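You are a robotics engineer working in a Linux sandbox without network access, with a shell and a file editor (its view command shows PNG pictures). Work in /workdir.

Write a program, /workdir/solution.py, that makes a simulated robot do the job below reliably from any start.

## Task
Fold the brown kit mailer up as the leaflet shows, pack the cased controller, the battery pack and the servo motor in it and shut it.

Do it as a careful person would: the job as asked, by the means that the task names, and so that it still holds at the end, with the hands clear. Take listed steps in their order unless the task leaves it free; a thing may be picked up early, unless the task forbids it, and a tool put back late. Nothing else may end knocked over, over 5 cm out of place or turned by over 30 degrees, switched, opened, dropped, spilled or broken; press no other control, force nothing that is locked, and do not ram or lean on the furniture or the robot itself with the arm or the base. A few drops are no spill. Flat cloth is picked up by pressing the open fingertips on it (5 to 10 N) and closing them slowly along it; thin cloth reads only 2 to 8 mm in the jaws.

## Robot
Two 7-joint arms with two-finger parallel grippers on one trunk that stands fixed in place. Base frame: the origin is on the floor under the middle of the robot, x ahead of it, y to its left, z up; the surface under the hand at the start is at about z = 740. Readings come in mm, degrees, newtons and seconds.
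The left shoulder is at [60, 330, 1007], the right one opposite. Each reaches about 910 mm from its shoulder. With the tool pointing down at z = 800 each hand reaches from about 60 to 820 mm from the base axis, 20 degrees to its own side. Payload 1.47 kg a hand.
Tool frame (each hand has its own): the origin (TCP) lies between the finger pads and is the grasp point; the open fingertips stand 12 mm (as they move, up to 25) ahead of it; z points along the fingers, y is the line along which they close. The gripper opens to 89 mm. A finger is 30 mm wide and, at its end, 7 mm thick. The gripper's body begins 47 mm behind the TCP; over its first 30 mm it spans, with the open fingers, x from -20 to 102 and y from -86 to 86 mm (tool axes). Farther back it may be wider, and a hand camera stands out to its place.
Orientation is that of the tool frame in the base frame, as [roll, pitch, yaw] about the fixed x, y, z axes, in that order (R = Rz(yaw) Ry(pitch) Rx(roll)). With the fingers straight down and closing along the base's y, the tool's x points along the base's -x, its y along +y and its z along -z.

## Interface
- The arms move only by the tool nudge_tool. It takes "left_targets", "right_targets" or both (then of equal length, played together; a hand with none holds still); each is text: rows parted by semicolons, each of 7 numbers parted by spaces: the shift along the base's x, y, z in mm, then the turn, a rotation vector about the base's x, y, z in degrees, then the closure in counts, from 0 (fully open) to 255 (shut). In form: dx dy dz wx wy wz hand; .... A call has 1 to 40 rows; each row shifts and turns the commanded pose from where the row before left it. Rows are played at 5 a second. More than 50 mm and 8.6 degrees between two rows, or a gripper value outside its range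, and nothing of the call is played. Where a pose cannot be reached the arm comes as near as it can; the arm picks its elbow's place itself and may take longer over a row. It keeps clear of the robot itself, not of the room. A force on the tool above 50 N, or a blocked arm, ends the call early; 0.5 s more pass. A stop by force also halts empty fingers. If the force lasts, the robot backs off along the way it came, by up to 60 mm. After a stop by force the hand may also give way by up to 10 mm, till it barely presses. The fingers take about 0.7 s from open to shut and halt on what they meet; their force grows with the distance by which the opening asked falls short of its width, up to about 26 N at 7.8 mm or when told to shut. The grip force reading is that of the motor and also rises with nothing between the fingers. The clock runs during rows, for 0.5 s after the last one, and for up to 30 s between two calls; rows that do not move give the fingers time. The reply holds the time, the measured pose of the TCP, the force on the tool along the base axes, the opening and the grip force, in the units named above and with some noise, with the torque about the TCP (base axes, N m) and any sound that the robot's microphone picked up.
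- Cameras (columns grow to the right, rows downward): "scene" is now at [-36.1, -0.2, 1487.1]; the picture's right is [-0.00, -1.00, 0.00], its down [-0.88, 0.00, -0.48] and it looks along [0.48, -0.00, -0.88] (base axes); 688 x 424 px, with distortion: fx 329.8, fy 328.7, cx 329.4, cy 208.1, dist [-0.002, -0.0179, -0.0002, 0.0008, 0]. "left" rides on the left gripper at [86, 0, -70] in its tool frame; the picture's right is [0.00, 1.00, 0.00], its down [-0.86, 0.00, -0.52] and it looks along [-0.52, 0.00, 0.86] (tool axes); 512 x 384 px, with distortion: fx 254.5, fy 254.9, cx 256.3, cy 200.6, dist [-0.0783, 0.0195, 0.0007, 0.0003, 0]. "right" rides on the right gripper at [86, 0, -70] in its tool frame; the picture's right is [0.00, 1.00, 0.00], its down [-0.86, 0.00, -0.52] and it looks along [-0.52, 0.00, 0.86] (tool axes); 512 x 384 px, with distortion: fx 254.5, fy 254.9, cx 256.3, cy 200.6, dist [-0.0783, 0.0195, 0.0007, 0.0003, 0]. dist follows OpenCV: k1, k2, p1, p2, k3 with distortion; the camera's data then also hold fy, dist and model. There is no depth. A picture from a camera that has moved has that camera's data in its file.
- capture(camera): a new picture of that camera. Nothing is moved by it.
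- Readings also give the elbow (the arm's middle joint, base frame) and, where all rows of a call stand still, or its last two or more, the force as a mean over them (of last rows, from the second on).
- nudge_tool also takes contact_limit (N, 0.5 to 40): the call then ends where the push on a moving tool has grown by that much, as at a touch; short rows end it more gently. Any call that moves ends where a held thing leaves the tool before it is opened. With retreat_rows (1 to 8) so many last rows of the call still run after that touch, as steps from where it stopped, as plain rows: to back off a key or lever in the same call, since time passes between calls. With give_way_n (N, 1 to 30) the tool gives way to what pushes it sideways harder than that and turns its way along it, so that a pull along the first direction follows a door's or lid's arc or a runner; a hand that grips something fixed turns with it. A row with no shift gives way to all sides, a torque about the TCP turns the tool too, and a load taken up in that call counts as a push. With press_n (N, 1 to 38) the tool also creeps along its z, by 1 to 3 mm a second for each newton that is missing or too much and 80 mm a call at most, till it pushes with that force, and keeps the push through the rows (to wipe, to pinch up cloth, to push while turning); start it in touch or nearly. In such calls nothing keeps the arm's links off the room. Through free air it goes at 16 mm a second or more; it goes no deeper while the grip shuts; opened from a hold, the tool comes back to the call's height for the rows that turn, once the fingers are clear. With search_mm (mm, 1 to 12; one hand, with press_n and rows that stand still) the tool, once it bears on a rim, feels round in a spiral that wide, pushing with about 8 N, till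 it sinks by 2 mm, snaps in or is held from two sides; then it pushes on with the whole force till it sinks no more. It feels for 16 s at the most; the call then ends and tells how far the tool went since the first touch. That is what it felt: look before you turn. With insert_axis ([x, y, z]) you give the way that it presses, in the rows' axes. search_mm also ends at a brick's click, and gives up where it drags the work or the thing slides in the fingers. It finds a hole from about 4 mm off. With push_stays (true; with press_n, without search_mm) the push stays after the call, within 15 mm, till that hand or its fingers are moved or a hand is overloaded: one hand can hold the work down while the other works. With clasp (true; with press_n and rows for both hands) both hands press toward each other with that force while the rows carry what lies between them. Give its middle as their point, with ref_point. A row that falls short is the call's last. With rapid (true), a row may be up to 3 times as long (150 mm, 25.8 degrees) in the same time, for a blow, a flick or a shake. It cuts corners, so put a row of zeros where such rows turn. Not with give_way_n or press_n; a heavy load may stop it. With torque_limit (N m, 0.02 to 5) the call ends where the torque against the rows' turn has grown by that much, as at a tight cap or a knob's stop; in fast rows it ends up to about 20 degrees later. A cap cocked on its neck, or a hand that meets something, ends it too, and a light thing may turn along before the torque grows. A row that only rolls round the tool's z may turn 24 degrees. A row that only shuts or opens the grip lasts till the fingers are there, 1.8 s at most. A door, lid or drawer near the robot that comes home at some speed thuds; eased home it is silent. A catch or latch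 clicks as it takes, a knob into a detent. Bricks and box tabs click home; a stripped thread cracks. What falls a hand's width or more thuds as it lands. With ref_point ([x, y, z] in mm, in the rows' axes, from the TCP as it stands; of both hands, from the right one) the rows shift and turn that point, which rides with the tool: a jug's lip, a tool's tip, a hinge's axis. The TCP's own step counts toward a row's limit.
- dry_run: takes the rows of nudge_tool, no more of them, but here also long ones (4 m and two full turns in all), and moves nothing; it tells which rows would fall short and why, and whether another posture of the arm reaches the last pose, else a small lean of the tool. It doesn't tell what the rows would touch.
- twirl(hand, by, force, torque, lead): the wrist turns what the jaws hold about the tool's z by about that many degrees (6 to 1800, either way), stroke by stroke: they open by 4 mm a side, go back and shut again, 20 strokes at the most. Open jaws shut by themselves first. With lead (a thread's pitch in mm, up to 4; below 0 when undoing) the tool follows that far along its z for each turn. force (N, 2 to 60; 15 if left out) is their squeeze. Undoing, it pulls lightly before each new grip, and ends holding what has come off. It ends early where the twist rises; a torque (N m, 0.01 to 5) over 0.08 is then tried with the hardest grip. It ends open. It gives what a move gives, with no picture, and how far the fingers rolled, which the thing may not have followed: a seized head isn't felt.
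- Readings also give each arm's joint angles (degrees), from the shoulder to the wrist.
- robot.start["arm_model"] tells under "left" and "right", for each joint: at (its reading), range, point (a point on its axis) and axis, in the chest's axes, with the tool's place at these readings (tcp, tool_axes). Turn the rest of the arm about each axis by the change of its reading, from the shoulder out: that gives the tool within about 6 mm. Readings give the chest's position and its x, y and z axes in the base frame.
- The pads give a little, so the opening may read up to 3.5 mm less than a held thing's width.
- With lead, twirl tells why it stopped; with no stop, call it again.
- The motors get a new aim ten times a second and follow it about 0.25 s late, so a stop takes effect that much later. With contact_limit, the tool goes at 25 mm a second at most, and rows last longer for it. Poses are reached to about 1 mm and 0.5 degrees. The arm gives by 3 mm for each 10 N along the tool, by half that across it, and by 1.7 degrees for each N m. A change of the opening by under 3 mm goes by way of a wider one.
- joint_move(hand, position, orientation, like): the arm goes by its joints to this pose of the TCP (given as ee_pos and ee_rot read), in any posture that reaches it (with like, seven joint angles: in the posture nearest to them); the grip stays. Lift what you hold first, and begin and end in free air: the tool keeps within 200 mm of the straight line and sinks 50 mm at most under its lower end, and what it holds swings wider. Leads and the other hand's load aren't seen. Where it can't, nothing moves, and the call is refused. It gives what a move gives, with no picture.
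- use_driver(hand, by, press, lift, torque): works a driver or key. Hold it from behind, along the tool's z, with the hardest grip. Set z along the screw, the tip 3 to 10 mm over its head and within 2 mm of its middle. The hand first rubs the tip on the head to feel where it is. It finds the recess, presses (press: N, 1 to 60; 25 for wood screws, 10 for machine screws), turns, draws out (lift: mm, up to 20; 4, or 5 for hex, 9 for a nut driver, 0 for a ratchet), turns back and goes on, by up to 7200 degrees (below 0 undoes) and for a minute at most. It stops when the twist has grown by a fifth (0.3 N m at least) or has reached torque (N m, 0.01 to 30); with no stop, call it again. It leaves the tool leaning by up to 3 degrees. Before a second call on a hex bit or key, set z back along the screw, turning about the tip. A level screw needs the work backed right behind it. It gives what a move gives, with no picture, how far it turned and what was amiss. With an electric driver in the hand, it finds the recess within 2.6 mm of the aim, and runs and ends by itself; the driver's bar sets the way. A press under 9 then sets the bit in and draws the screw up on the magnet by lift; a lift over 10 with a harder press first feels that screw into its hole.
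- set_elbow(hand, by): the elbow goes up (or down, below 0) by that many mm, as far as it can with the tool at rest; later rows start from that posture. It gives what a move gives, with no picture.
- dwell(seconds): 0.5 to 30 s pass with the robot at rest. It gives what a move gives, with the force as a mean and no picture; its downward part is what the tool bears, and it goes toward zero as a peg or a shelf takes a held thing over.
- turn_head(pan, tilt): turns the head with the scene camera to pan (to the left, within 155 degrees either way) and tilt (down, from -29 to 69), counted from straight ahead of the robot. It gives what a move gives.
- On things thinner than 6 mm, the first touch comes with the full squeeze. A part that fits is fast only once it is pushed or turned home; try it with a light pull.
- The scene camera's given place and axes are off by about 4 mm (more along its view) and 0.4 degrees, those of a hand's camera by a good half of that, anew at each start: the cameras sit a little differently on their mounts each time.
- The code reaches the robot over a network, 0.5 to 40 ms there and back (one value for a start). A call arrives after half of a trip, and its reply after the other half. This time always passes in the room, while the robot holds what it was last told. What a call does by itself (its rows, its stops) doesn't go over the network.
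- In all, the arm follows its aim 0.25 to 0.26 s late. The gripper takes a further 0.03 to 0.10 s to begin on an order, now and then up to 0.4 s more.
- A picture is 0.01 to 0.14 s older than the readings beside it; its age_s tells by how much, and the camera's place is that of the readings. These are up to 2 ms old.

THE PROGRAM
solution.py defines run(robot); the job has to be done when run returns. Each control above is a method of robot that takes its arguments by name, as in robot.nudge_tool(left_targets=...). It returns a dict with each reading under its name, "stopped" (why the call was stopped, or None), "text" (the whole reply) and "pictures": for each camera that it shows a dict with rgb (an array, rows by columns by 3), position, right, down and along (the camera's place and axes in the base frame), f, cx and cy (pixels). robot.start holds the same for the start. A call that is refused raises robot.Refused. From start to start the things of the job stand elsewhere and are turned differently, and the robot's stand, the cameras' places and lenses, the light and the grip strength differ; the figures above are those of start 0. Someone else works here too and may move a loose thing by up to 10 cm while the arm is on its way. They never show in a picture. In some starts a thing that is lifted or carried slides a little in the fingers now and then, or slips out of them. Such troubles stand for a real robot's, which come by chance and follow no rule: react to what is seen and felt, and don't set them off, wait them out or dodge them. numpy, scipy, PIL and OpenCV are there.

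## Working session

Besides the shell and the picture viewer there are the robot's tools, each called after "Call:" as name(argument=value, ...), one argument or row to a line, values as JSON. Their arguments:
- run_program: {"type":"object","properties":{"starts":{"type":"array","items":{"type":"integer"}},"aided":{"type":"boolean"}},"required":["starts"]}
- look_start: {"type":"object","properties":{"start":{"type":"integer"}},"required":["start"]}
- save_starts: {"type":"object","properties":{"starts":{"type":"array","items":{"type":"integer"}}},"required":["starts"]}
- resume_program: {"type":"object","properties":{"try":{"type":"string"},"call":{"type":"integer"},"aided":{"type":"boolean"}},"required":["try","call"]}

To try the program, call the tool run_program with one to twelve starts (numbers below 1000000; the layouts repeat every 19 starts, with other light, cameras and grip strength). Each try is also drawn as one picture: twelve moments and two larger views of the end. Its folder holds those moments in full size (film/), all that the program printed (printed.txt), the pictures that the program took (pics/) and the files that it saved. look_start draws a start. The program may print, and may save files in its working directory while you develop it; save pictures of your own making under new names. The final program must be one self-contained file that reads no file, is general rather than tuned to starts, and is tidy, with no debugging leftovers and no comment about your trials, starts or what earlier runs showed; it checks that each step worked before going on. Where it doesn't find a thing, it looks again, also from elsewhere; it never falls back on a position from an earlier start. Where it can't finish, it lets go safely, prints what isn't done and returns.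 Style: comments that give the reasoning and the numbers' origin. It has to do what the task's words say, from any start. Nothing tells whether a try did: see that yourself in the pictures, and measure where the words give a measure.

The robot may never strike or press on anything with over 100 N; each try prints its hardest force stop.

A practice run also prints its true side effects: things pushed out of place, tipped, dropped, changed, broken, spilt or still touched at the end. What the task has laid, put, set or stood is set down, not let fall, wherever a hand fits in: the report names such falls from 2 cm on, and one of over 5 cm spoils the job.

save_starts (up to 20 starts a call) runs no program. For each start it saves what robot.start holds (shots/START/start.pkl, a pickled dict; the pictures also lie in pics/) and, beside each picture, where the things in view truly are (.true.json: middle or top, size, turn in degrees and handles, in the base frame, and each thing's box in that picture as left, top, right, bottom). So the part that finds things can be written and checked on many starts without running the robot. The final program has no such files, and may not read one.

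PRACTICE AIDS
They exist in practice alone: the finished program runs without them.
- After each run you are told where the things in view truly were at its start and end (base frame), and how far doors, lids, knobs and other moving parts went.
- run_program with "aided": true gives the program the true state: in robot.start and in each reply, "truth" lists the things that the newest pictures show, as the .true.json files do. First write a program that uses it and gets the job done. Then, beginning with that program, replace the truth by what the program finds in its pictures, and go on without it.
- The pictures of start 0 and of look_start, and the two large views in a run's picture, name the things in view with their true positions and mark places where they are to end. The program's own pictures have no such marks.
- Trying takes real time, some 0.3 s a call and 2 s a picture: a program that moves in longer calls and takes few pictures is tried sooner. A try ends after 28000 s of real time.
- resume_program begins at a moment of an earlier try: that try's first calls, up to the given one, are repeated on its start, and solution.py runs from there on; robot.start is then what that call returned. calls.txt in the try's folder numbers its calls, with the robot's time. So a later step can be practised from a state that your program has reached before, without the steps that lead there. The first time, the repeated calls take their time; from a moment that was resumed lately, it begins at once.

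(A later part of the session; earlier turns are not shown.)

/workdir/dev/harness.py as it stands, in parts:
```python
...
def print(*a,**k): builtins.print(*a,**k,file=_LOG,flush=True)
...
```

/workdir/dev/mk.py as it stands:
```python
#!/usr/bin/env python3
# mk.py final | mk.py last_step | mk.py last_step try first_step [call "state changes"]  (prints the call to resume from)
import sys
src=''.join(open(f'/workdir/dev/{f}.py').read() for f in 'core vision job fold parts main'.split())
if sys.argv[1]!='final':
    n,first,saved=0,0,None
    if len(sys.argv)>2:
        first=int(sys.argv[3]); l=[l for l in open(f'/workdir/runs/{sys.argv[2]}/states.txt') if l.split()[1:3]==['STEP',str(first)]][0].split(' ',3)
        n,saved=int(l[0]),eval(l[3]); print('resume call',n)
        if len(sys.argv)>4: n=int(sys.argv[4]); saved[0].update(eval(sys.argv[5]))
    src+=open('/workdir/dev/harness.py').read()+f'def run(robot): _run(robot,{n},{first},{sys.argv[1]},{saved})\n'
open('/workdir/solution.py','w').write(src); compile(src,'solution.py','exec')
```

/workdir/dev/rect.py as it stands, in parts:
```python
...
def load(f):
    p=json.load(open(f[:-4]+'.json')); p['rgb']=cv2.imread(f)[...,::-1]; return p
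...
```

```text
truly, parts that move: brown kit mailer right lid wing turns from 90 (shut) to 0 (open) degrees: 0 at the start, -0.2 to 159.4 on the way, 89.6 at the end; brown kit mailer right back ear turns from 90 (shut) to 0 (open) degrees: 0 at the start, -1.3 to 140.8 on the way, 89.5 at the end; brown kit mailer lid turns from 90 (shut) to 0 (open) degrees: -0 at the start, -1.8 to 91.2 on the way, 91.2 at the end; brown kit mailer back wall turns from 90 (shut) to 0 (open) degrees: -0 at the start, -0 to 140.4 on the way, 91.2 at the end; brown kit mailer tuck flap turns from 90 (shut) to 0 (open) degrees: -0 at the start, -2.1 to 116.4 on the way, 88.4 at the end; brown kit mailer right outer wall turns from 90 (shut) to 0 (open) degrees: -0 at the start, -0 to 90.3 on the way, 89.6 at the end; brown kit mailer right wall top turns from 90 (shut) to 0 (open) degrees: 0 at the start, 0 to 95.3 on the way, 82.7 at the end; brown kit mailer right inner wall turns from 90 (shut) to 0 (open) degrees: 0 at the start, 0 to 110.1 on the way, 96.7 at the end
The mailer is folded, packed and shut.

start 132: the program ran to its end; ended at 760 s after 325 calls; force stops 0; side effects: none; picture: runs/065_start132/film.png
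truly, at the start (base frame, mm): brown kit mailer middle [375.0, -40.0, 741.0], turned -67.0 degrees; cased controller middle [472.0, -384.0, 749.0], turned -87.0 degrees; brown kit mailer inside top [379.0, -38.0, 743.0], turned -67.0 degrees; battery pack middle [417.0, 220.0, 748.0], turned 174.0 degrees; servo motor middle [465.0, 320.0, 750.0], turned -175.0 degrees; brown kit mailer left back ear middle [406.0, 110.0, 741.0], turned to 0.0 degrees (shut 90.0, open 0.0); brown kit mailer left lid wing middle [491.0, 136.0, 741.0], turned to 0.0 degrees (shut 90.0, open 0.0); brown kit mailer right wall top middle [443.0, -198.0, 741.0], turned to 0.0 degrees (shut 90.0, open 0.0); brown kit mailer right outer wall middle [429.0, -165.0, 741.0], turned to -0.0 degrees (shut 90.0, open 0.0); brown kit mailer right inner wall middle [457.0, -230.0, 741.0], turned to 0.0 degrees (shut 90.0, open 0.0); brown kit mailer left inner wall middle [293.0, 150.0, 741.0], turned to 0.0 degrees (shut 90.0, open 0.0); brown kit mailer left wall top middle [307.0, 118.0, 741.0], turned to 0.0 degrees (shut 90.0, open 0.0); brown kit mailer right front ear middle [344.0, -189.0, 741.0], turned to -0.0 degrees (shut 90.0, open 0.0); brown kit mailer left outer wall middle [321.0, 85.0, 741.0], turned to -0.0 degrees (shut 90.0, open 0.0); brown kit mailer right back ear middle [505.0, -120.0, 741.0], turned to 0.0 degrees (shut 90.0, open 0.0); brown kit mailer lid middle [537.0, 30.0, 741.0], turned to -0.0 degrees (shut 90.0, open 0.0)
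truly, at the end (base frame, mm): brown kit mailer left wall top middle [429.0, 100.0, 807.0], turned to 84.1 degrees (shut 90.0, open 0.0); brown kit mailer right wall top middle [426.0, -101.0, 807.0], turned to 81.2 degrees (shut 90.0, open 0.0); brown kit mailer left outer wall middle [429.0, 103.0, 774.0], turned to 89.6 degrees (shut 90.0, open 0.0); brown kit mailer left lid wing middle [430.0, 92.0, 780.0], turned to 89.1 degrees (shut 90.0, open 0.0); brown kit mailer left inner wall middle [429.0, 96.0, 775.0], turned to 95.3 degrees (shut 90.0, open 0.0); brown kit mailer right outer wall middle [426.0, -104.0, 774.0], turned to 89.6 degrees (shut 90.0, open 0.0); brown kit mailer right lid wing middle [428.0, -92.0, 780.0], turned to 90.6 degrees (shut 90.0, open 0.0); brown kit mailer right inner wall middle [426.0, -97.0, 776.0], turned to 98.1 degrees (shut 90.0, open 0.0); brown kit mailer lid middle [428.0, 0.0, 804.0], turned to 91.2 degrees (shut 90.0, open 0.0); brown kit mailer back wall middle [484.0, -1.0, 774.0], turned to 91.2 degrees (shut 90.0, open 0.0); brown kit mailer front wall middle [371.0, 0.0, 774.0], turned to 89.2 degrees (shut 90.0, open 0.0); leaflet middle [804.0, -162.0, 873.0], turned -103.0 degrees
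truly, parts that move: brown kit mailer left back ear turns from 90 (shut) to 0 (open) degrees: 0 at the start, -1.2 to 141.8 on the way, 89.5 at the end; brown kit mailer left lid wing turns from 90 (shut) to 0 (open) degrees: 0 at the start, 0 to 156.8 on the way, 89.1 at the end; brown kit mailer right wall top turns from 90 (shut) to 0 (open) degrees: 0 at the start, -0.3 to 94.7 on the way, 81.2 at the end; brown kit mailer right outer wall turns from 90 (shut) to 0 (open) degrees: -0 at the start, -0 to 90.4 on the way, 89.6 at the end; brown kit mailer right inner wall turns from 90 (shut) to 0 (open) degrees: 0 at the start, 0 to 109.2 on the way, 98.1 at the end; brown kit mailer left inner wall turns from 90 (shut) to 0 (open) degrees: 0 at the start, 0 to 109.7 on the way, 95.3 at the end; brown kit mailer left wall top turns from 90 (shut) to 0 (open) degrees: 0 at the start, 0 to 99 on the way, 84.1 at the end; brown kit mailer right front ear turns from 90 (shut) to 0 (open) degrees: -0 at the start, -21.7 to 148.6 on the way, 89.5 at the end
The mailer is folded, packed and shut.

start 133: the program ran to its end; ended at 797 s after 336 calls; force stops 0; side effects: none; picture: runs/065_start133/film.png
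truly, at the start (base frame, mm): brown kit mailer middle [328.0, 76.0, 741.0], turned -92.0 degrees; cased controller middle [285.0, -394.0, 749.0], turned 126.0 degrees; brown kit mailer inside top [332.0, 76.0, 743.0], turned -92.0 degrees; battery pack middle [405.0, 343.0, 748.0], turned -171.0 degrees; servo motor middle [507.0, 344.0, 750.0], turned -96.0 degrees; brown kit mailer right lid wing middle [500.0, -46.0, 741.0], turned to 0.0 degrees (shut 90.0, open 0.0); brown kit mailer right back ear middle [411.0, -51.0, 742.0], turned to 0.0 degrees (shut 90.0, open 0.0); brown kit mailer lid middle [504.0, 70.0, 741.0], turned to -0.0 degrees (shut 90.0, open 0.0); brown kit mailer back wall middle [417.0, 73.0, 741.0], turned to -0.0 degrees (shut 90.0, open 0.0); brown kit mailer right outer wall middle [323.0, -59.0, 742.0], turned to 0.0 degrees (shut 90.0, open 0.0); brown kit mailer right wall top middle [322.0, -95.0, 742.0], turned to 0.0 degrees (shut 90.0, open 0.0); brown kit mailer tuck flap middle [588.0, 68.0, 741.0], turned to -0.0 degrees (shut 90.0, open 0.0); brown kit mailer right inner wall middle [320.0, -131.0, 742.0], turned to 0.0 degrees (shut 90.0, open 0.0); brown kit mailer left lid wing middle [508.0, 186.0, 741.0], turned to 0.0 degrees (shut 90.0, open 0.0); brown kit mailer left back ear middle [419.0, 198.0, 741.0], turned to 0.0 degrees (shut 90.0, open 0.0); brown kit mailer left inner wall middle [335.0, 283.0, 742.0], turned to 0.0 degrees (shut 90.0, open 0.0)
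truly, at the end (base frame, mm): brown kit mailer right wall top middle [423.0, -101.0, 807.0], turned to 80.3 degrees (shut 90.0, open 0.0); brown kit mailer left wall top middle [427.0, 99.0, 807.0], turned to 81.5 degrees (shut 90.0, open 0.0); brown kit mailer right outer wall middle [423.0, -104.0, 774.0], turned to 89.7 degrees (shut 90.0, open 0.0); brown kit mailer right lid wing middle [424.0, -93.0, 780.0], turned to 89.4 degrees (shut 90.0, open 0.0); brown kit mailer left outer wall middle [427.0, 103.0, 774.0], turned to 89.6 degrees (shut 90.0, open 0.0); brown kit mailer left lid wing middle [428.0, 92.0, 780.0], turned to 89.1 degrees (shut 90.0, open 0.0); brown kit mailer right inner wall middle [423.0, -97.0, 776.0], turned to 99.0 degrees (shut 90.0, open 0.0); brown kit mailer left inner wall middle [426.0, 96.0, 776.0], turned to 97.8 degrees (shut 90.0, open 0.0); brown kit mailer lid middle [425.0, -1.0, 804.0], turned to 91.2 degrees (shut 90.0, open 0.0); brown kit mailer back wall middle [480.0, -2.0, 774.0], turned to 91.2 degrees (shut 90.0, open 0.0); brown kit mailer front wall middle [368.0, 0.0, 774.0], turned to 89.1 degrees (shut 90.0, open 0.0); leaflet middle [772.0, -4.0, 873.0], turned -96.0 degrees
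truly, parts that move: brown kit mailer right lid wing turns from 90 (shut) to 0 (open) degrees: 0 at the start, 0 to 158.2 on the way, 89.4 at the end; brown kit mailer right back ear turns from 90 (shut) to 0 (open) degrees: 0 at the start, -1.2 to 143.7 on the way, 89.5 at the end; brown kit mailer lid turns from 90 (shut) to 0 (open) degrees: -0 at the start, -2.5 to 91.2 on the way, 91.2 at the end; brown kit mailer back wall turns from 90 (shut) to 0 (open) degrees: -0 at the start, -0 to 142.1 on the way, 91.2 at the end; brown kit mailer right outer wall turns from 90 (shut) to 0 (open) degrees: 0 at the start, 0 to 90.4 on the way, 89.7 at the end; brown kit mailer right wall top turns from 90 (shut) to 0 (open) degrees: 0 at the start, 0 to 90.3 on the way, 80.3 at the end; brown kit mailer tuck flap turns from 90 (shut) to 0 (open) degrees: -0 at the start, -2.7 to 114.4 on the way, 88.4 at the end; brown kit mailer right inner wall turns from 90 (shut) to 0 (open) degrees: 0 at the start, 0 to 111.7 on the way, 99 at the end
The mailer is folded, packed and shut.

start 134: the program ran to its end; ended at 752 s after 323 calls; force stops 0; side effects: none; picture: runs/065_start134/film.png
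truly, at the start (base frame, mm): brown kit mailer middle [374.0, -22.0, 741.0], turned -85.0 degrees; cased controller middle [415.0, -422.0, 749.0], turned -131.0 degrees; brown kit mailer inside top [378.0, -22.0, 743.0], turned -85.0 degrees; battery pack middle [544.0, 235.0, 748.0], turned -180.0 degrees; servo motor middle [409.0, 290.0, 750.0], turned 101.0 degrees; brown kit mailer right back ear middle [471.0, -139.0, 741.0], turned to 0.0 degrees (shut 90.0, open 0.0); brown kit mailer right outer wall middle [385.0, -158.0, 741.0], turned to -0.0 degrees (shut 90.0, open 0.0); brown kit mailer right wall top middle [388.0, -193.0, 741.0], turned to 0.0 degrees (shut 90.0, open 0.0); brown kit mailer right inner wall middle [391.0, -228.0, 741.0], turned to 0.0 degrees (shut 90.0, open 0.0); brown kit mailer right lid wing middle [559.0, -123.0, 741.0], turned to 0.0 degrees (shut 90.0, open 0.0); brown kit mailer left back ear middle [450.0, 110.0, 741.0], turned to 0.0 degrees (shut 90.0, open 0.0); brown kit mailer right front ear middle [297.0, -154.0, 741.0], turned to -0.0 degrees (shut 90.0, open 0.0); brown kit mailer back wall middle [462.0, -15.0, 741.0], turned to -0.0 degrees (shut 90.0, open 0.0); brown kit mailer left wall top middle [359.0, 149.0, 741.0], turned to 0.0 degrees (shut 90.0, open 0.0); brown kit mailer left outer wall middle [362.0, 113.0, 741.0], turned to -0.0 degrees (shut 90.0, open 0.0); brown kit mailer left inner wall middle [356.0, 184.0, 741.0], turned to 0.0 degrees (shut 90.0, open 0.0)
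truly, at the end (base frame, mm): brown kit mailer left wall top middle [425.0, 100.0, 807.0], turned to 81.9 degrees (shut 90.0, open 0.0); brown kit mailer right wall top middle [425.0, -100.0, 807.0], turned to 80.5 degrees (shut 90.0, open 0.0); brown kit mailer left outer wall middle [425.0, 104.0, 774.0], turned to 89.6 degrees (shut 90.0, open 0.0); brown kit mailer left lid wing middle [426.0, 93.0, 780.0], turned to 89.1 degrees (shut 90.0, open 0.0); brown kit mailer right outer wall middle [425.0, -103.0, 774.0], turned to 89.6 degrees (shut 90.0, open 0.0); brown kit mailer right lid wing middle [426.0, -92.0, 780.0], turned to 89.1 degrees (shut 90.0, open 0.0); brown kit mailer left inner wall middle [425.0, 97.0, 775.0], turned to 97.4 degrees (shut 90.0, open 0.0); brown kit mailer right inner wall middle [425.0, -96.0, 776.0], turned to 98.7 degrees (shut 90.0, open 0.0); brown kit mailer lid middle [425.0, 0.0, 804.0], turned to 91.2 degrees (shut 90.0, open 0.0); brown kit mailer back wall middle [481.0, 0.0, 774.0], turned to 91.2 degrees (shut 90.0, open 0.0); brown kit mailer front wall middle [368.0, 0.0, 774.0], turned to 89.1 degrees (shut 90.0, open 0.0); leaflet middle [809.0, 1.0, 873.0], turned -86.0 degrees
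truly, parts that move: brown kit mailer right back ear turns from 90 (shut) to 0 (open) degrees: 0 at the start, -10.2 to 142.6 on the way, 89.5 at the end; brown kit mailer right outer wall turns from 90 (shut) to 0 (open) degrees: -0 at the start, -0 to 90.4 on the way, 89.6 at the end; brown kit mailer right wall top turns from 90 (shut) to 0 (open) degrees: 0 at the start, -0.3 to 90 on the way, 80.5 at the end; brown kit mailer right inner wall turns from 90 (shut) to 0 (open) degrees: 0 at the start, 0 to 111.6 on the way, 98.7 at the end; brown kit mailer right lid wing turns from 90 (shut) to 0 (open) degrees: 0 at the start, -0.2 to 158.3 on the way, 89.1 at the end; brown kit mailer left back ear turns from 90 (shut) to 0 (open) degrees: 0 at the start, -1.2 to 143.2 on the way, 89.5 at the end; brown kit mailer right front ear turns from 90 (shut) to 0 (open) degrees: -0 at the start, -18 to 148.1 on the way, 89.5 at the end; brown kit mailer back wall turns from 90 (shut) to 0 (open) degrees: -0 at the start, -0 to 141 on the way, 91.2 at the end
The mailer is folded, packed and shut.
```

```bash
cd /workdir; cp solution.py dev/solution_065.py; ls runs/065_start123; ls runs/065_start123/pics | tail -8; grep -v "s nudge_tool$" runs/065_start123/calls.txt | grep -v -E "capture$|joint_move$" | head; cat runs/065_start123/printed.txt; cat dev/mont.py
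```

```text
calls.txt
film
film.png
pics
printed.txt
solution.py
342_scene.json
342_scene.png
357_left.json
357_left.png
358_right.json
358_right.png
359_scene.json
359_scene.png
The mailer is folded, packed and shut.
#!/usr/bin/env python3
# usage: mont.py out cols scale files...   (hand pictures are turned by 180 deg)
import cv2,numpy as np,sys,os
out,cols,sc=sys.argv[1],int(sys.argv[2]),float(sys.argv[3]); ims=[]
for f in sys.argv[4:]:
    a=cv2.imread(f)
    if 'left' in os.path.basename(f) or 'right' in os.path.basename(f): a=a[::-1,::-1]
    a=cv2.resize(a,None,fx=sc,fy=sc,interpolation=cv2.INTER_CUBIC if sc>1 else cv2.INTER_AREA)
    a=(255*(a/255.)**0.75).astype('uint8')
    cv2.putText(a,os.path.basename(f)[:-4],(3,14),0,0.5,(0,255,255),1); ims.append(a)
H=max(a.shape[0] for a in ims); W=max(a.shape[1] for a in ims)
ims=[cv2.copyMakeBorder(a,0,H-a.shape[0],0,W-a.shape[1],0) for a in ims]
while len(ims)%cols: ims.append(ims[0]*0)
cv2.imwrite(out,np.vstack([np.hstack(ims[i:i+cols]) for i in range(0,len(ims),cols)]))
```

```bash
cd /workdir; cat > dev/ends.py <<'E'
import cv2,glob,json,sys,numpy as np
T=[]
for d in sorted(glob.glob(f'/workdir/runs/{sys.argv[1]}_*')):
    fs=sorted(glob.glob(d+'/pics/*_scene.png'))[-2:]; r=[]
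    for f in fs:
        p=json.load(open(f[:-4]+'.json')); q=np.array([p['right'],p['down'],p['along']])@(np.array([450,0,800])-p['position'])
        u,v=int(q[0]/q[2]*p['f']+p['cx']),int(q[1]/q[2]*p['f']+p['cy'])
        a=cv2.resize(cv2.imread(f)[v-50:v+45,u-62:u+62],None,fx=2,fy=2,interpolation=cv2.INTER_CUBIC); r.append((255*(a/255.)**.7).astype('uint8'))
    a=np.hstack(r); cv2.putText(a,d.split('start')[1],(3,14),0,.5,(0,255,255)); T.append(a)
while len(T)%3: T.append(T[0]*0)
cv2.imwrite('/tmp/ends.png',np.vstack([np.hstack(T[i:i+3]) for i in range(0,len(T),3)]))
E
python3 dev/ends.py 065; python3 - <<'E'
import difflib
def L(n):
    r=[l.split() for l in open(f'/workdir/runs/065_start{n}/calls.txt')]; t=[0]+[float(x[1]) for x in r]
    return [(x[0],x[3][0],round(t[i+1]-t[i],1),t[i+1]) for i,x in enumerate(r)]
a,b=L(123),L(124)
for op,i,j,k,l in difflib.SequenceMatcher(None,[x[1] for x in a],[x[1] for x in b],autojunk=False).get_opcodes():
    if op!='equal': print(op,i,j,k,l,a[i][3],[x[1:3] for x in a[i:j]][:12],[x[1:3] for x in b[k:l]][:12])
E
```

```text
replace 31 33 31 32 56.0 [('j', 1.2), ('j', 1.9)] [('c', 0.0)]
replace 34 36 33 34 62.2 [('c', 0.1), ('c', 0.0)] [('n', 1.5)]
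insert 43 43 41 46 81.6 [] [('n', 1.3), ('j', 1.3), ('j', 1.9), ('n', 2.4), ('c', 0.0)]
delete 72 73 75 75 162.2 [('n', 1.9)] []
insert 79 79 81 82 170.8 [] [('n', 1.8)]
```

View /tmp/ends.png

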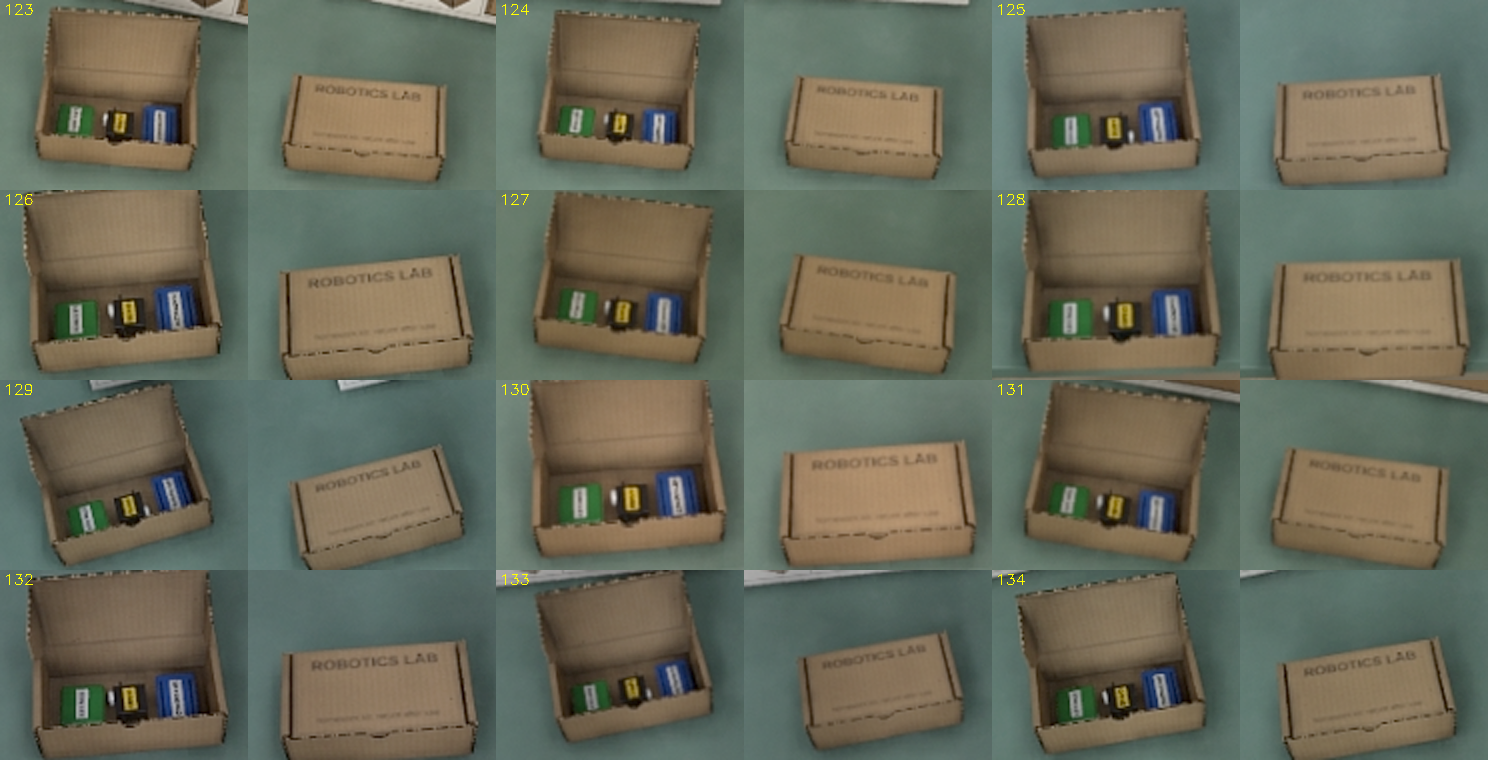

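```bash
cd /workdir; python3 - <<'E'
def L(n):
    r=[l.split() for l in open(f'/workdir/runs/065_start{n}/calls.txt')]; t=[0]+[float(x[1]) for x in r]
    return ['%s%s%.1f'%(x[0],x[3][0],t[i+1]-t[i]) for i,x in enumerate(r)]
a=L(123); print(*a[10:46]); print(*a[201:262]); print(*L(124)[204:265])
E
ls runs/065_start123/pics/*.png | head -16 | xargs -n1 basename | tr '\n' ' '
```

```text
11j3.4 12j2.6 13n1.7 14c0.0 15n4.1 16c0.0 17n1.5 18n1.7 19c0.0 20n2.8 21n0.9 22n2.1 23n2.4 24n1.7 25n1.4 26n1.3 27j1.8 28j1.9 29n2.5 30c0.0 31n2.0 32j1.2 33j1.9 34n4.2 35c0.1 36c0.0 37c0.1 38n5.8 39n2.6 40n2.3 41n2.1 42n2.4 43n2.3 44n1.8 45j2.0 46j1.2
202c0.0 203n1.5 204n1.7 205c0.0 206n2.6 207n0.9 208n6.8 209n3.4 210n1.7 211n1.3 212n2.1 213n2.2 214n0.9 215j2.7 216j3.6 217n3.5 218c0.1 219c0.0 220c0.1 221n7.6 222c0.1 223n1.4 224n1.5 225c0.1 226n3.0 227n0.9 228n5.7 229n2.9 230n1.8 231n1.3 232n2.1 233n2.1 234n1.0 235j3.6 236j2.7 237n3.6 238c0.0 239c0.0 240c0.1 241n6.3 242c0.0 243n1.5 244n1.5 245c0.0 246n3.1 247n0.9 248n7.9 249n3.3 250n1.7 251n1.3 252n2.2 253n2.5 254n0.9 255j3.8 256j2.7 257n3.5 258c0.0 259c0.1 260c0.0 261n4.3 262n1.6
205c0.0 206n1.5 207n1.5 208c0.0 209n2.7 210n1.0 211n4.7 212n3.0 213n1.8 214n1.3 215n2.1 216n2.1 217n0.9 218j2.7 219j3.6 220n3.5 221c0.0 222c0.0 223c0.1 224n6.5 225c0.0 226n1.4 227n1.8 228c0.0 229n2.9 230n0.9 231n6.5 232n3.3 233n1.7 234n1.3 235n2.1 236n2.1 237n0.9 238j3.7 239j2.7 240n3.3 241c0.0 242c0.1 243c0.0 244n8.4 245c0.0 246n1.4 247n1.5 248c0.0 249n2.8 250n0.9 251n5.3 252n3.3 253n1.7 254n1.3 255n2.2 256n2.5 257n0.9 258j3.6 259j2.7 260n3.3 261c0.0 262c0.0 263c0.0 264n4.3 265n1.5
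000_left.png 000_right.png 000_scene.png 005_scene.png 007_left.png 008_right.png 011_left.png 012_right.png 017_scene.png 019_left.png 023_left.png 037_scene.png 043_left.png 044_right.png 045_scene.png 060_left.png 
```

```bash
cd /workdir; head -4 runs/065_start123/calls.txt; dev/mk.py 99
```

```text
1 3.8 s joint_move
2 7.3 s joint_move
3 9.1 s nudge_tool
4 9.1 s capture
```

Call:
run_program(
  starts=[123],
  aided=true,
)

```text
start 123: the program ran to its end; ended at 742 s after 307 calls; force stops 0; side effects: none; picture: runs/066_start123/film.png
truly, at the start (base frame, mm): brown kit mailer middle [327.0, -52.0, 741.0], turned -98.0 degrees; cased controller middle [381.0, -355.0, 749.0], turned -111.0 degrees; brown kit mailer inside top [331.0, -53.0, 743.0], turned -98.0 degrees; battery pack middle [459.0, 218.0, 748.0], turned -111.0 degrees; servo motor middle [489.0, 339.0, 750.0], turned 135.0 degrees; brown kit mailer right back ear middle [396.0, -188.0, 741.0], turned to 0.0 degrees (shut 90.0, open 0.0); brown kit mailer left inner wall middle [356.0, 153.0, 741.0], turned to 0.0 degrees (shut 90.0, open 0.0); brown kit mailer right lid wing middle [485.0, -192.0, 741.0], turned to 0.0 degrees (shut 90.0, open 0.0); brown kit mailer left wall top middle [351.0, 118.0, 741.0], turned to 0.0 degrees (shut 90.0, open 0.0); brown kit mailer left back ear middle [431.0, 59.0, 741.0], turned to 0.0 degrees (shut 90.0, open 0.0); brown kit mailer right outer wall middle [308.0, -187.0, 741.0], turned to -0.0 degrees (shut 90.0, open 0.0); brown kit mailer right wall top middle [303.0, -222.0, 741.0], turned to 0.0 degrees (shut 90.0, open 0.0); brown kit mailer left outer wall middle [346.0, 82.0, 741.0], turned to -0.0 degrees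 (shut 90.0, open 0.0); brown kit mailer right inner wall middle [298.0, -257.0, 741.0], turned to 0.0 degrees (shut 90.0, open 0.0); brown kit mailer back wall middle [415.0, -65.0, 741.0], turned to -0.0 degrees (shut 90.0, open 0.0); brown kit mailer left lid wing middle [518.0, 38.0, 741.0], turned to 0.0 degrees (shut 90.0, open 0.0)
truly, at the end (base frame, mm): brown kit mailer left wall top middle [426.0, 100.0, 807.0], turned to 83.6 degrees (shut 90.0, open 0.0); brown kit mailer right wall top middle [422.0, -100.0, 807.0], turned to 81.7 degrees (shut 90.0, open 0.0); brown kit mailer left outer wall middle [426.0, 104.0, 774.0], turned to 89.6 degrees (shut 90.0, open 0.0); brown kit mailer left lid wing middle [427.0, 93.0, 780.0], turned to 89.1 degrees (shut 90.0, open 0.0); brown kit mailer right outer wall middle [422.0, -103.0, 774.0], turned to 89.6 degrees (shut 90.0, open 0.0); brown kit mailer right lid wing middle [423.0, -92.0, 780.0], turned to 89.4 degrees (shut 90.0, open 0.0); brown kit mailer left inner wall middle [426.0, 97.0, 775.0], turned to 95.7 degrees (shut 90.0, open 0.0); brown kit mailer right inner wall middle [422.0, -96.0, 776.0], turned to 97.6 degrees (shut 90.0, open 0.0); brown kit mailer lid middle [424.0, 0.0, 804.0], turned to 91.2 degrees (shut 90.0, open 0.0); brown kit mailer back wall middle [480.0, -1.0, 774.0], turned to 91.2 degrees (shut 90.0, open 0.0); brown kit mailer front wall middle [367.0, 1.0, 774.0], turned to 89.2 degrees (shut 90.0, open 0.0); leaflet middle [765.0, -121.0, 873.0], turned -100.0 degrees
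truly, parts that move: brown kit mailer right back ear turns from 90 (shut) to 0 (open) degrees: 0 at the start, -1.2 to 143.3 on the way, 89.5 at the end; brown kit mailer left inner wall turns from 90 (shut) to 0 (open) degrees: 0 at the start, 0 to 109.4 on the way, 95.7 at the end; brown kit mailer right lid wing turns from 90 (shut) to 0 (open) degrees: 0 at the start, -0.2 to 158.3 on the way, 89.4 at the end; brown kit mailer left wall top turns from 90 (shut) to 0 (open) degrees: 0 at the start, -0.3 to 99.4 on the way, 83.6 at the end; brown kit mailer left back ear turns from 90 (shut) to 0 (open) degrees: 0 at the start, -10.6 to 142 on the way, 89.5 at the end; brown kit mailer right outer wall turns from 90 (shut) to 0 (open) degrees: -0 at the start, -0.1 to 90.4 on the way, 89.6 at the end; brown kit mailer right wall top turns from 90 (shut) to 0 (open) degrees: 0 at the start, 0 to 90.9 on the way, 81.7 at the end; brown kit mailer left outer wall turns from 90 (shut) to 0 (open) degrees: -0 at the start, -0 to 90.4 on the way, 89.6 at the end
```

```bash
cd /workdir; cp dev/solution_065.py solution.py; grep -n -E "^!!|row [0-9]|END" runs/066_start123/log.txt | grep -v "left the tool" | cut -c1-200
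```

```text
9:23 t42 set_down l(1 -1 4) F w51.8  HELD(-1 -0 -5) t0 row 8 (left hand): the force on the tool changed by as much as w
142:197 t488 set_down r(-7 -54 16) F(1.2 0.8 -0.5) w46.1  HELD(-4 0 -2) t16 row 13 (right hand): the force on the tool changed by as much as
172:237 t574 set_down l(-6 -3 14) F w42.8  HELD(-3 -0 1) t1 row 12 (left hand): the force on the tool changed by as much as 
221:== END F=89 B=91 lid=91 tk=88 lfe=90 rfe=90 lbe=90 rbe=90 lo=90 lt=84 li=96 ro=90 rt=82 ri=98 lw=89 rw=89 box(424 0 741 y-1 t0)
```

```bash
cd /workdir; wc -l runs/065_start123/calls.txt runs/066_start123/calls.txt; python3 - <<'E'
import difflib
def L(n):
    r=[l.split() for l in open(f'/workdir/runs/{n}/calls.txt')]; t=[0]+[float(x[1]) for x in r]
    return [(x[0],x[3][0],round(t[i+1]-t[i],1),t[i+1]) for i,x in enumerate(r)]
a,b=L('065_start123'),L('066_start123')
for op,i,j,k,l in difflib.SequenceMatcher(None,[x[1] for x in a],[x[1] for x in b],autojunk=False).get_opcodes():
    if op!='equal': print(op,i,j,k,l,a[i][3],[x[1:3] for x in a[i:j]][:12],[x[1:3] for x in b[k:l]][:12])
    else: print([(x[0],x[2],y[2]) for x,y in zip(a[i:j],b[k:l]) if abs(x[2]-y[2])>0.19])
E
sed -n '3,12p;136,146p' runs/066_start123/log.txt | cut -c1-120
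```

```text
  318 runs/065_start123/calls.txt
  307 runs/066_start123/calls.txt
  625 total
[('18', 1.7, 1.5), ('31', 2.0, 1.8), ('32', 1.2, 1.9)]
delete 38 50 38 38 70.7 [('n', 2.6), ('n', 2.3), ('n', 2.1), ('n', 2.4), ('n', 2.3), ('n', 1.8), ('j', 2.0), ('j', 1.2), ('n', 3.5), ('c', 0.0), ('c', 0.1), ('c', 0.0)] []
[('51', 6.7, 2.5), ('53', 2.3, 3.8), ('56', 0.9, 2.7), ('57', 2.8, 2.4), ('58', 2.3, 1.5), ('73', 1.9, 2.4), ('74', 2.0, 2.8), ('81', 3.1, 3.9), ('83', 1.8, 2.5), ('91', 2.1, 2.3), ('94', 2.9, 2.4), ('99', 5.5, 5.9), ('100', 3.0, 2.7), ('109', 3.0, 3.2), ('144', 3.3, 3.1), ('145', 2.5, 3.0), ('155', 3.8, 3.4), ('156', 3.1, 3.6), ('159', 3.2, 3.6), ('164', 1.9, 1.3), ('165', 3.4, 2.6), ('186', 3.6, 3.2), ('189', 3.1, 3.6), ('194', 1.9, 1.1), ('196', 3.4, 2.7), ('221', 7.6, 8.0), ('223', 1.4, 2.2), ('224', 1.5, 1.7), ('229', 2.9, 3.1), ('241', 6.3, 6.5), ('244', 1.5, 1.7), ('246', 3.1, 2.6), ('261', 4.3, 4.9), ('268', 2.7, 2.9), ('276', 1.6, 1.3), ('277', 0.7, 0.9), ('282', 2.8, 3.5), ('289', 3.0, 3.7), ('292', 4.1, 4.3), ('294', 3.5, 1.7), ('296', 2.9, 2.1)]
insert 296 296 284 285 707.3 [] [('n', 3.7)]
[('306', 1.1, 0.9), ('308', 3.9, 3.5), ('315', 3.3, 3.5)]
15 t31 pick_up l(0 -0 73) F box(327 -52 741 y-8 t0) 
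17 t32 pick_up l(-0 0 30) F  
18 t34 pick_up l(0 -1 5) F  
20 t36 pick_up l(1 -1 6) F w51.8  
21 t37 set_aside l(1 -1 34) F w51.8  HELD(-0 -0 -4) t0
22 t40 set_aside l(2 -1 17) F w51.8  HELD(-1 0 -5) t0
23 t42 set_down l(1 -1 4) F w51.8  HELD(-1 -0 -5) t0 row 8 (left hand): the force on the tool changed by as much as w
24 t44 set_down l(2 -1 4) F w51.8  HELD(-1 0 -5) t0
25 t45 set_down l(1 -2 2) F  HELD(0 -0 -6) t0
26 t46 set_aside l(1 -0 102) F  
189 t471 pick_up r(5 0 76) F  
191 t472 pick_up r(4 0 32) F  
192 t474 pick_up r(5 -2 8) F  
194 t477 pick_up r(5 -1 8) F w46.1  
195 t478 carry_in r(4 -1 37) F w46.1  HELD(-4 -0 -2) t0
196 t484 carry_in r(-5 -48 39) F(-0.1 -1.5 -1.1) w46.1  HELD(-4 -0 -2) t16
197 t488 set_down r(-7 -54 16) F(1.2 0.8 -0.5) w46.1  HELD(-4 0 -2) t16 row 13 (right hand): the force on the tool chang
198 t490 set_down r(-8 -54 16) F(0.1 -0.3 1.4) w46.1  HELD(-4 0 -2) t16
199 t491 set_down r(-7 -55 15) F  HELD(-2 1 3) t0
200 t493 carry_in r(-7 -30 101) F  
201 t495 carry_in r(-31 -250 130) F  
```

```bash
cd /workdir; cat > solution.py <<'E'
def run(robot):
    s = robot.start
    print(s["stopped"], s["left_ee_pos"], s["right_ee_pos"], s["left_ft_force"], s["right_ft_force"])
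E
```

```text
(no output)
```

Call:
resume_program(
  try="065_start123",
  call=40,
)

```text
start 123: the program ran to its end; ended at 73 s after 0 calls; force stops 0; side effects: kit box back is still touched; picture: runs/067_start123/film.png
truly, at the start (base frame, mm): brown kit mailer middle [327.0, -52.0, 741.0], turned -98.0 degrees; cased controller middle [381.0, -355.0, 749.0], turned -111.0 degrees; brown kit mailer inside top [331.0, -53.0, 743.0], turned -98.0 degrees; battery pack middle [459.0, 218.0, 748.0], turned -111.0 degrees; servo motor middle [489.0, 339.0, 750.0], turned 135.0 degrees; brown kit mailer right back ear middle [396.0, -188.0, 741.0], turned to 0.0 degrees (shut 90.0, open 0.0); brown kit mailer left inner wall middle [356.0, 153.0, 741.0], turned to 0.0 degrees (shut 90.0, open 0.0); brown kit mailer right lid wing middle [485.0, -192.0, 741.0], turned to 0.0 degrees (shut 90.0, open 0.0); brown kit mailer left wall top middle [351.0, 118.0, 741.0], turned to 0.0 degrees (shut 90.0, open 0.0); brown kit mailer left back ear middle [431.0, 59.0, 741.0], turned to 0.0 degrees (shut 90.0, open 0.0); brown kit mailer right outer wall middle [308.0, -187.0, 741.0], turned to -0.0 degrees (shut 90.0, open 0.0); brown kit mailer right wall top middle [303.0, -222.0, 741.0], turned to 0.0 degrees (shut 90.0, open 0.0); brown kit mailer left outer wall middle [346.0, 82.0, 741.0], turned to -0.0 degrees (shut 90.0, open 0.0); brown kit mailer right inner wall middle [298.0, -257.0, 741.0], turned to 0.0 degrees (shut 90.0, open 0.0); brown kit mailer back wall middle [415.0, -65.0, 741.0], turned to -0.0 degrees (shut 90.0, open 0.0); brown kit mailer left lid wing middle [518.0, 38.0, 741.0], turned to 0.0 degrees (shut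 90.0, open 0.0)
truly, at the end (base frame, mm): brown kit mailer middle [327.0, -52.0, 742.0], turned -98.0 degrees; cased controller middle [381.0, -355.0, 749.0], turned -111.0 degrees; brown kit mailer inside top [331.0, -53.0, 743.0], turned -98.0 degrees; battery pack middle [381.0, 359.0, 748.0], turned -110.0 degrees; servo motor middle [489.0, 339.0, 750.0], turned 135.0 degrees; brown kit mailer back wall middle [415.0, -65.0, 741.0], turned to -0.0 degrees (shut 90.0, open 0.0); brown kit mailer lid middle [501.0, -77.0, 741.0], turned to 0.0 degrees (shut 90.0, open 0.0); brown kit mailer left back ear middle [431.0, 59.0, 742.0], turned to 0.1 degrees (shut 90.0, open 0.0); brown kit mailer left lid wing middle [518.0, 38.0, 742.0], turned to 0.1 degrees (shut 90.0, open 0.0); brown kit mailer left front ear middle [257.0, 84.0, 742.0], turned to -0.0 degrees (shut 90.0, open 0.0); brown kit mailer right back ear middle [396.0, -188.0, 742.0], turned to 0.1 degrees (shut 90.0, open 0.0); brown kit mailer left outer wall middle [346.0, 82.0, 742.0], turned to 0.0 degrees (shut 90.0, open 0.0); brown kit mailer front wall middle [239.0, -40.0, 742.0], turned to -0.0 degrees (shut 90.0, open 0.0); brown kit mailer right lid wing middle [485.0, -192.0, 742.0], turned to 0.1 degrees (shut 90.0, open 0.0); brown kit mailer tuck flap middle [584.0, -89.0, 742.0], turned to -0.0 degrees (shut 90.0, open 0.0); brown kit mailer left wall top middle [351.0, 118.0, 742.0], turned to -0.0 degrees (shut 90.0, open 0.0)
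truly, parts that move: brown kit mailer right back ear turns from 90 (shut) to 0 (open) degrees: 0 at the start, 0 to 0.1 on the way, 0.1 at the end; brown kit mailer left inner wall turns from 90 (shut) to 0 (open) degrees: 0 at the start, 0 to 0 on the way, 0 at the end; brown kit mailer right lid wing turns from 90 (shut) to 0 (open) degrees: 0 at the start, 0 to 0.1 on the way, 0.1 at the end; brown kit mailer left wall top turns from 90 (shut) to 0 (open) degrees: 0 at the start, 0 to 0 on the way, -0 at the end; brown kit mailer left back ear turns from 90 (shut) to 0 (open) degrees: 0 at the start, 0 to 0.1 on the way, 0.1 at the end; brown kit mailer right outer wall turns from 90 (shut) to 0 (open) degrees: -0 at the start, -0 to -0 on the way, -0 at the end; brown kit mailer right wall top turns from 90 (shut) to 0 (open) degrees: 0 at the start, 0 to 0 on the way, 0 at the end; brown kit mailer left outer wall turns from 90 (shut) to 0 (open) degrees: -0 at the start, -0 to -0 on the way, 0 at the end
None [261.8, 44.0, 880.1] [418.5, -44.7, 770.3] [-0.2, -0.6, -0.4] [-4.3, -5.8, 25.1]
```

```bash
cd /workdir; cp dev/solution_065.py solution.py
```

```text
(no output)
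```

```bash
cd /workdir; cat > solution.py <<'E'
def run(robot):
    s = robot.start
    print(s["stopped"], s["right_ee_pos"], s["right_ft_force"], s["right_gripper_width"], s["right_joint angles"])
E
sed -n '/^== 2/,/^== 3/p' runs/066_start123/log.txt | head -7 | cut -c1-130; grep -h -A2 "hold_down" runs/05[5-8]_*/log.txt runs/062_*/log.txt | grep -A1 hold_down | grep fold_front_w | cut -c1-120 | head -12
```

```text
== 2 fold up the front wall call 37
38 t68 fold_front_w r(71 -121 109) F l(-76 87 119) F  
39 t71 reach r(83 20 10) F  
40 t73 hold_down r(82 20 8) F(-3.3 -5.0 21.7) box(327 -52 742 y-8 t0) 
41 t77 fold_front_w r(101 24 7) F(-7.5 -1.3 23.6) w37.5 box(344 -51 742 y-8 t0) 
42 SEEN tk=3 box(342.7 -51.5 y-7.4 t0) mis0.001 | TRUE box(344 -51 742 y-8 t0)
43 t79 reach l(-96 27 7) F  
44 t76 fold_front_w r(97 26 8) F(-8.5 -2.1 24.0) w37.8 box(342 78 742 y-2 t0)
44 t75 fold_front_w r(99 24 8) F(-9.2 -1.7 23.8) w37.3 box(342 -51 742 y-8 t0)
64 t106 fold_front_w l(100 -26 8) F(-8.6 2.0 23.6) w37.2 box(389 -24 742 y4 t0) 
73 t122 fold_front_w l(97 -27 8) F(-8.7 2.5 24.3) w37.4 box(384 -96 742 y6 t0) 
```

Call:
resume_program(
  try="065_start123",
  call=41,
)

```text
start 123: the program ran to its end; ended at 75 s after 0 calls; force stops 1, the hardest at 50 N; side effects: kit box back is still touched; picture: runs/068_start123/film.png
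truly, at the start (base frame, mm): brown kit mailer middle [327.0, -52.0, 741.0], turned -98.0 degrees; cased controller middle [381.0, -355.0, 749.0], turned -111.0 degrees; brown kit mailer inside top [331.0, -53.0, 743.0], turned -98.0 degrees; battery pack middle [459.0, 218.0, 748.0], turned -111.0 degrees; servo motor middle [489.0, 339.0, 750.0], turned 135.0 degrees; brown kit mailer right back ear middle [396.0, -188.0, 741.0], turned to 0.0 degrees (shut 90.0, open 0.0); brown kit mailer left inner wall middle [356.0, 153.0, 741.0], turned to 0.0 degrees (shut 90.0, open 0.0); brown kit mailer right lid wing middle [485.0, -192.0, 741.0], turned to 0.0 degrees (shut 90.0, open 0.0); brown kit mailer left wall top middle [351.0, 118.0, 741.0], turned to 0.0 degrees (shut 90.0, open 0.0); brown kit mailer left back ear middle [431.0, 59.0, 741.0], turned to 0.0 degrees (shut 90.0, open 0.0); brown kit mailer right outer wall middle [308.0, -187.0, 741.0], turned to -0.0 degrees (shut 90.0, open 0.0); brown kit mailer right wall top middle [303.0, -222.0, 741.0], turned to 0.0 degrees (shut 90.0, open 0.0); brown kit mailer left outer wall middle [346.0, 82.0, 741.0], turned to -0.0 degrees (shut 90.0, open 0.0); brown kit mailer right inner wall middle [298.0, -257.0, 741.0], turned to 0.0 degrees (shut 90.0, open 0.0); brown kit mailer back wall middle [415.0, -65.0, 741.0], turned to -0.0 degrees (shut 90.0, open 0.0); brown kit mailer left lid wing middle [518.0, 38.0, 741.0], turned to 0.0 degrees (shut 90.0, open 0.0)
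truly, at the end (base frame, mm): brown kit mailer middle [341.0, -51.0, 741.0], turned -98.0 degrees; cased controller middle [381.0, -355.0, 749.0], turned -111.0 degrees; brown kit mailer inside top [345.0, -51.0, 743.0], turned -98.0 degrees; battery pack middle [381.0, 359.0, 748.0], turned -110.0 degrees; servo motor middle [489.0, 339.0, 750.0], turned 135.0 degrees; brown kit mailer back wall middle [430.0, -63.0, 741.0], turned to -0.0 degrees (shut 90.0, open 0.0); brown kit mailer lid middle [516.0, -74.0, 742.0], turned to 0.1 degrees (shut 90.0, open 0.0); brown kit mailer left back ear middle [445.0, 62.0, 742.0], turned to 0.4 degrees (shut 90.0, open 0.0); brown kit mailer left lid wing middle [532.0, 41.0, 742.0], turned to 0.3 degrees (shut 90.0, open 0.0); brown kit mailer left front ear middle [271.0, 85.0, 742.0], turned to 0.0 degrees (shut 90.0, open 0.0); brown kit mailer right back ear middle [411.0, -186.0, 742.0], turned to 0.4 degrees (shut 90.0, open 0.0); brown kit mailer left outer wall middle [359.0, 84.0, 742.0], turned to 0.0 degrees (shut 90.0, open 0.0); brown kit mailer front wall middle [253.0, -39.0, 741.0], turned to -0.0 degrees (shut 90.0, open 0.0); brown kit mailer right lid wing middle [501.0, -189.0, 742.0], turned to 0.3 degrees (shut 90.0, open 0.0); brown kit mailer tuck flap middle [599.0, -85.0, 742.0], turned to -0.0 degrees (shut 90.0, open 0.0); brown kit mailer left wall top middle [364.0, 120.0, 742.0], turned to -0.0 degrees (shut 90.0, open 0.0)
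truly, parts that move: brown kit mailer right back ear turns from 90 (shut) to 0 (open) degrees: 0 at the start, 0 to 0.4 on the way, 0.4 at the end; brown kit mailer left inner wall turns from 90 (shut) to 0 (open) degrees: 0 at the start, 0 to 0 on the way, 0 at the end; brown kit mailer right lid wing turns from 90 (shut) to 0 (open) degrees: 0 at the start, 0 to 0.3 on the way, 0.3 at the end; brown kit mailer left wall top turns from 90 (shut) to 0 (open) degrees: 0 at the start, 0 to 0 on the way, -0 at the end; brown kit mailer left back ear turns from 90 (shut) to 0 (open) degrees: 0 at the start, 0 to 0.4 on the way, 0.4 at the end; brown kit mailer right outer wall turns from 90 (shut) to 0 (open) degrees: -0 at the start, -0 to -0 on the way, -0 at the end; brown kit mailer right wall top turns from 90 (shut) to 0 (open) degrees: 0 at the start, 0 to 0 on the way, 0 at the end; brown kit mailer left outer wall turns from 90 (shut) to 0 (open) degrees: -0 at the start, -0 to -0 on the way, 0 at the end
stopped in row 9 (right hand): the force on the tool passed its limit at 50 N (the readings are from after the stop); the commanded pose is now the measured one [434.2, -43.9, 771.4] [-0.4, -0.9, 2.4] 34.7 [13.3, 30.8, 19.8, 110.9, 4.9, 57.0, 37.1]
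```

```bash
cd /workdir; cp dev/solution_065.py solution.py
```

```text
(no output)
```

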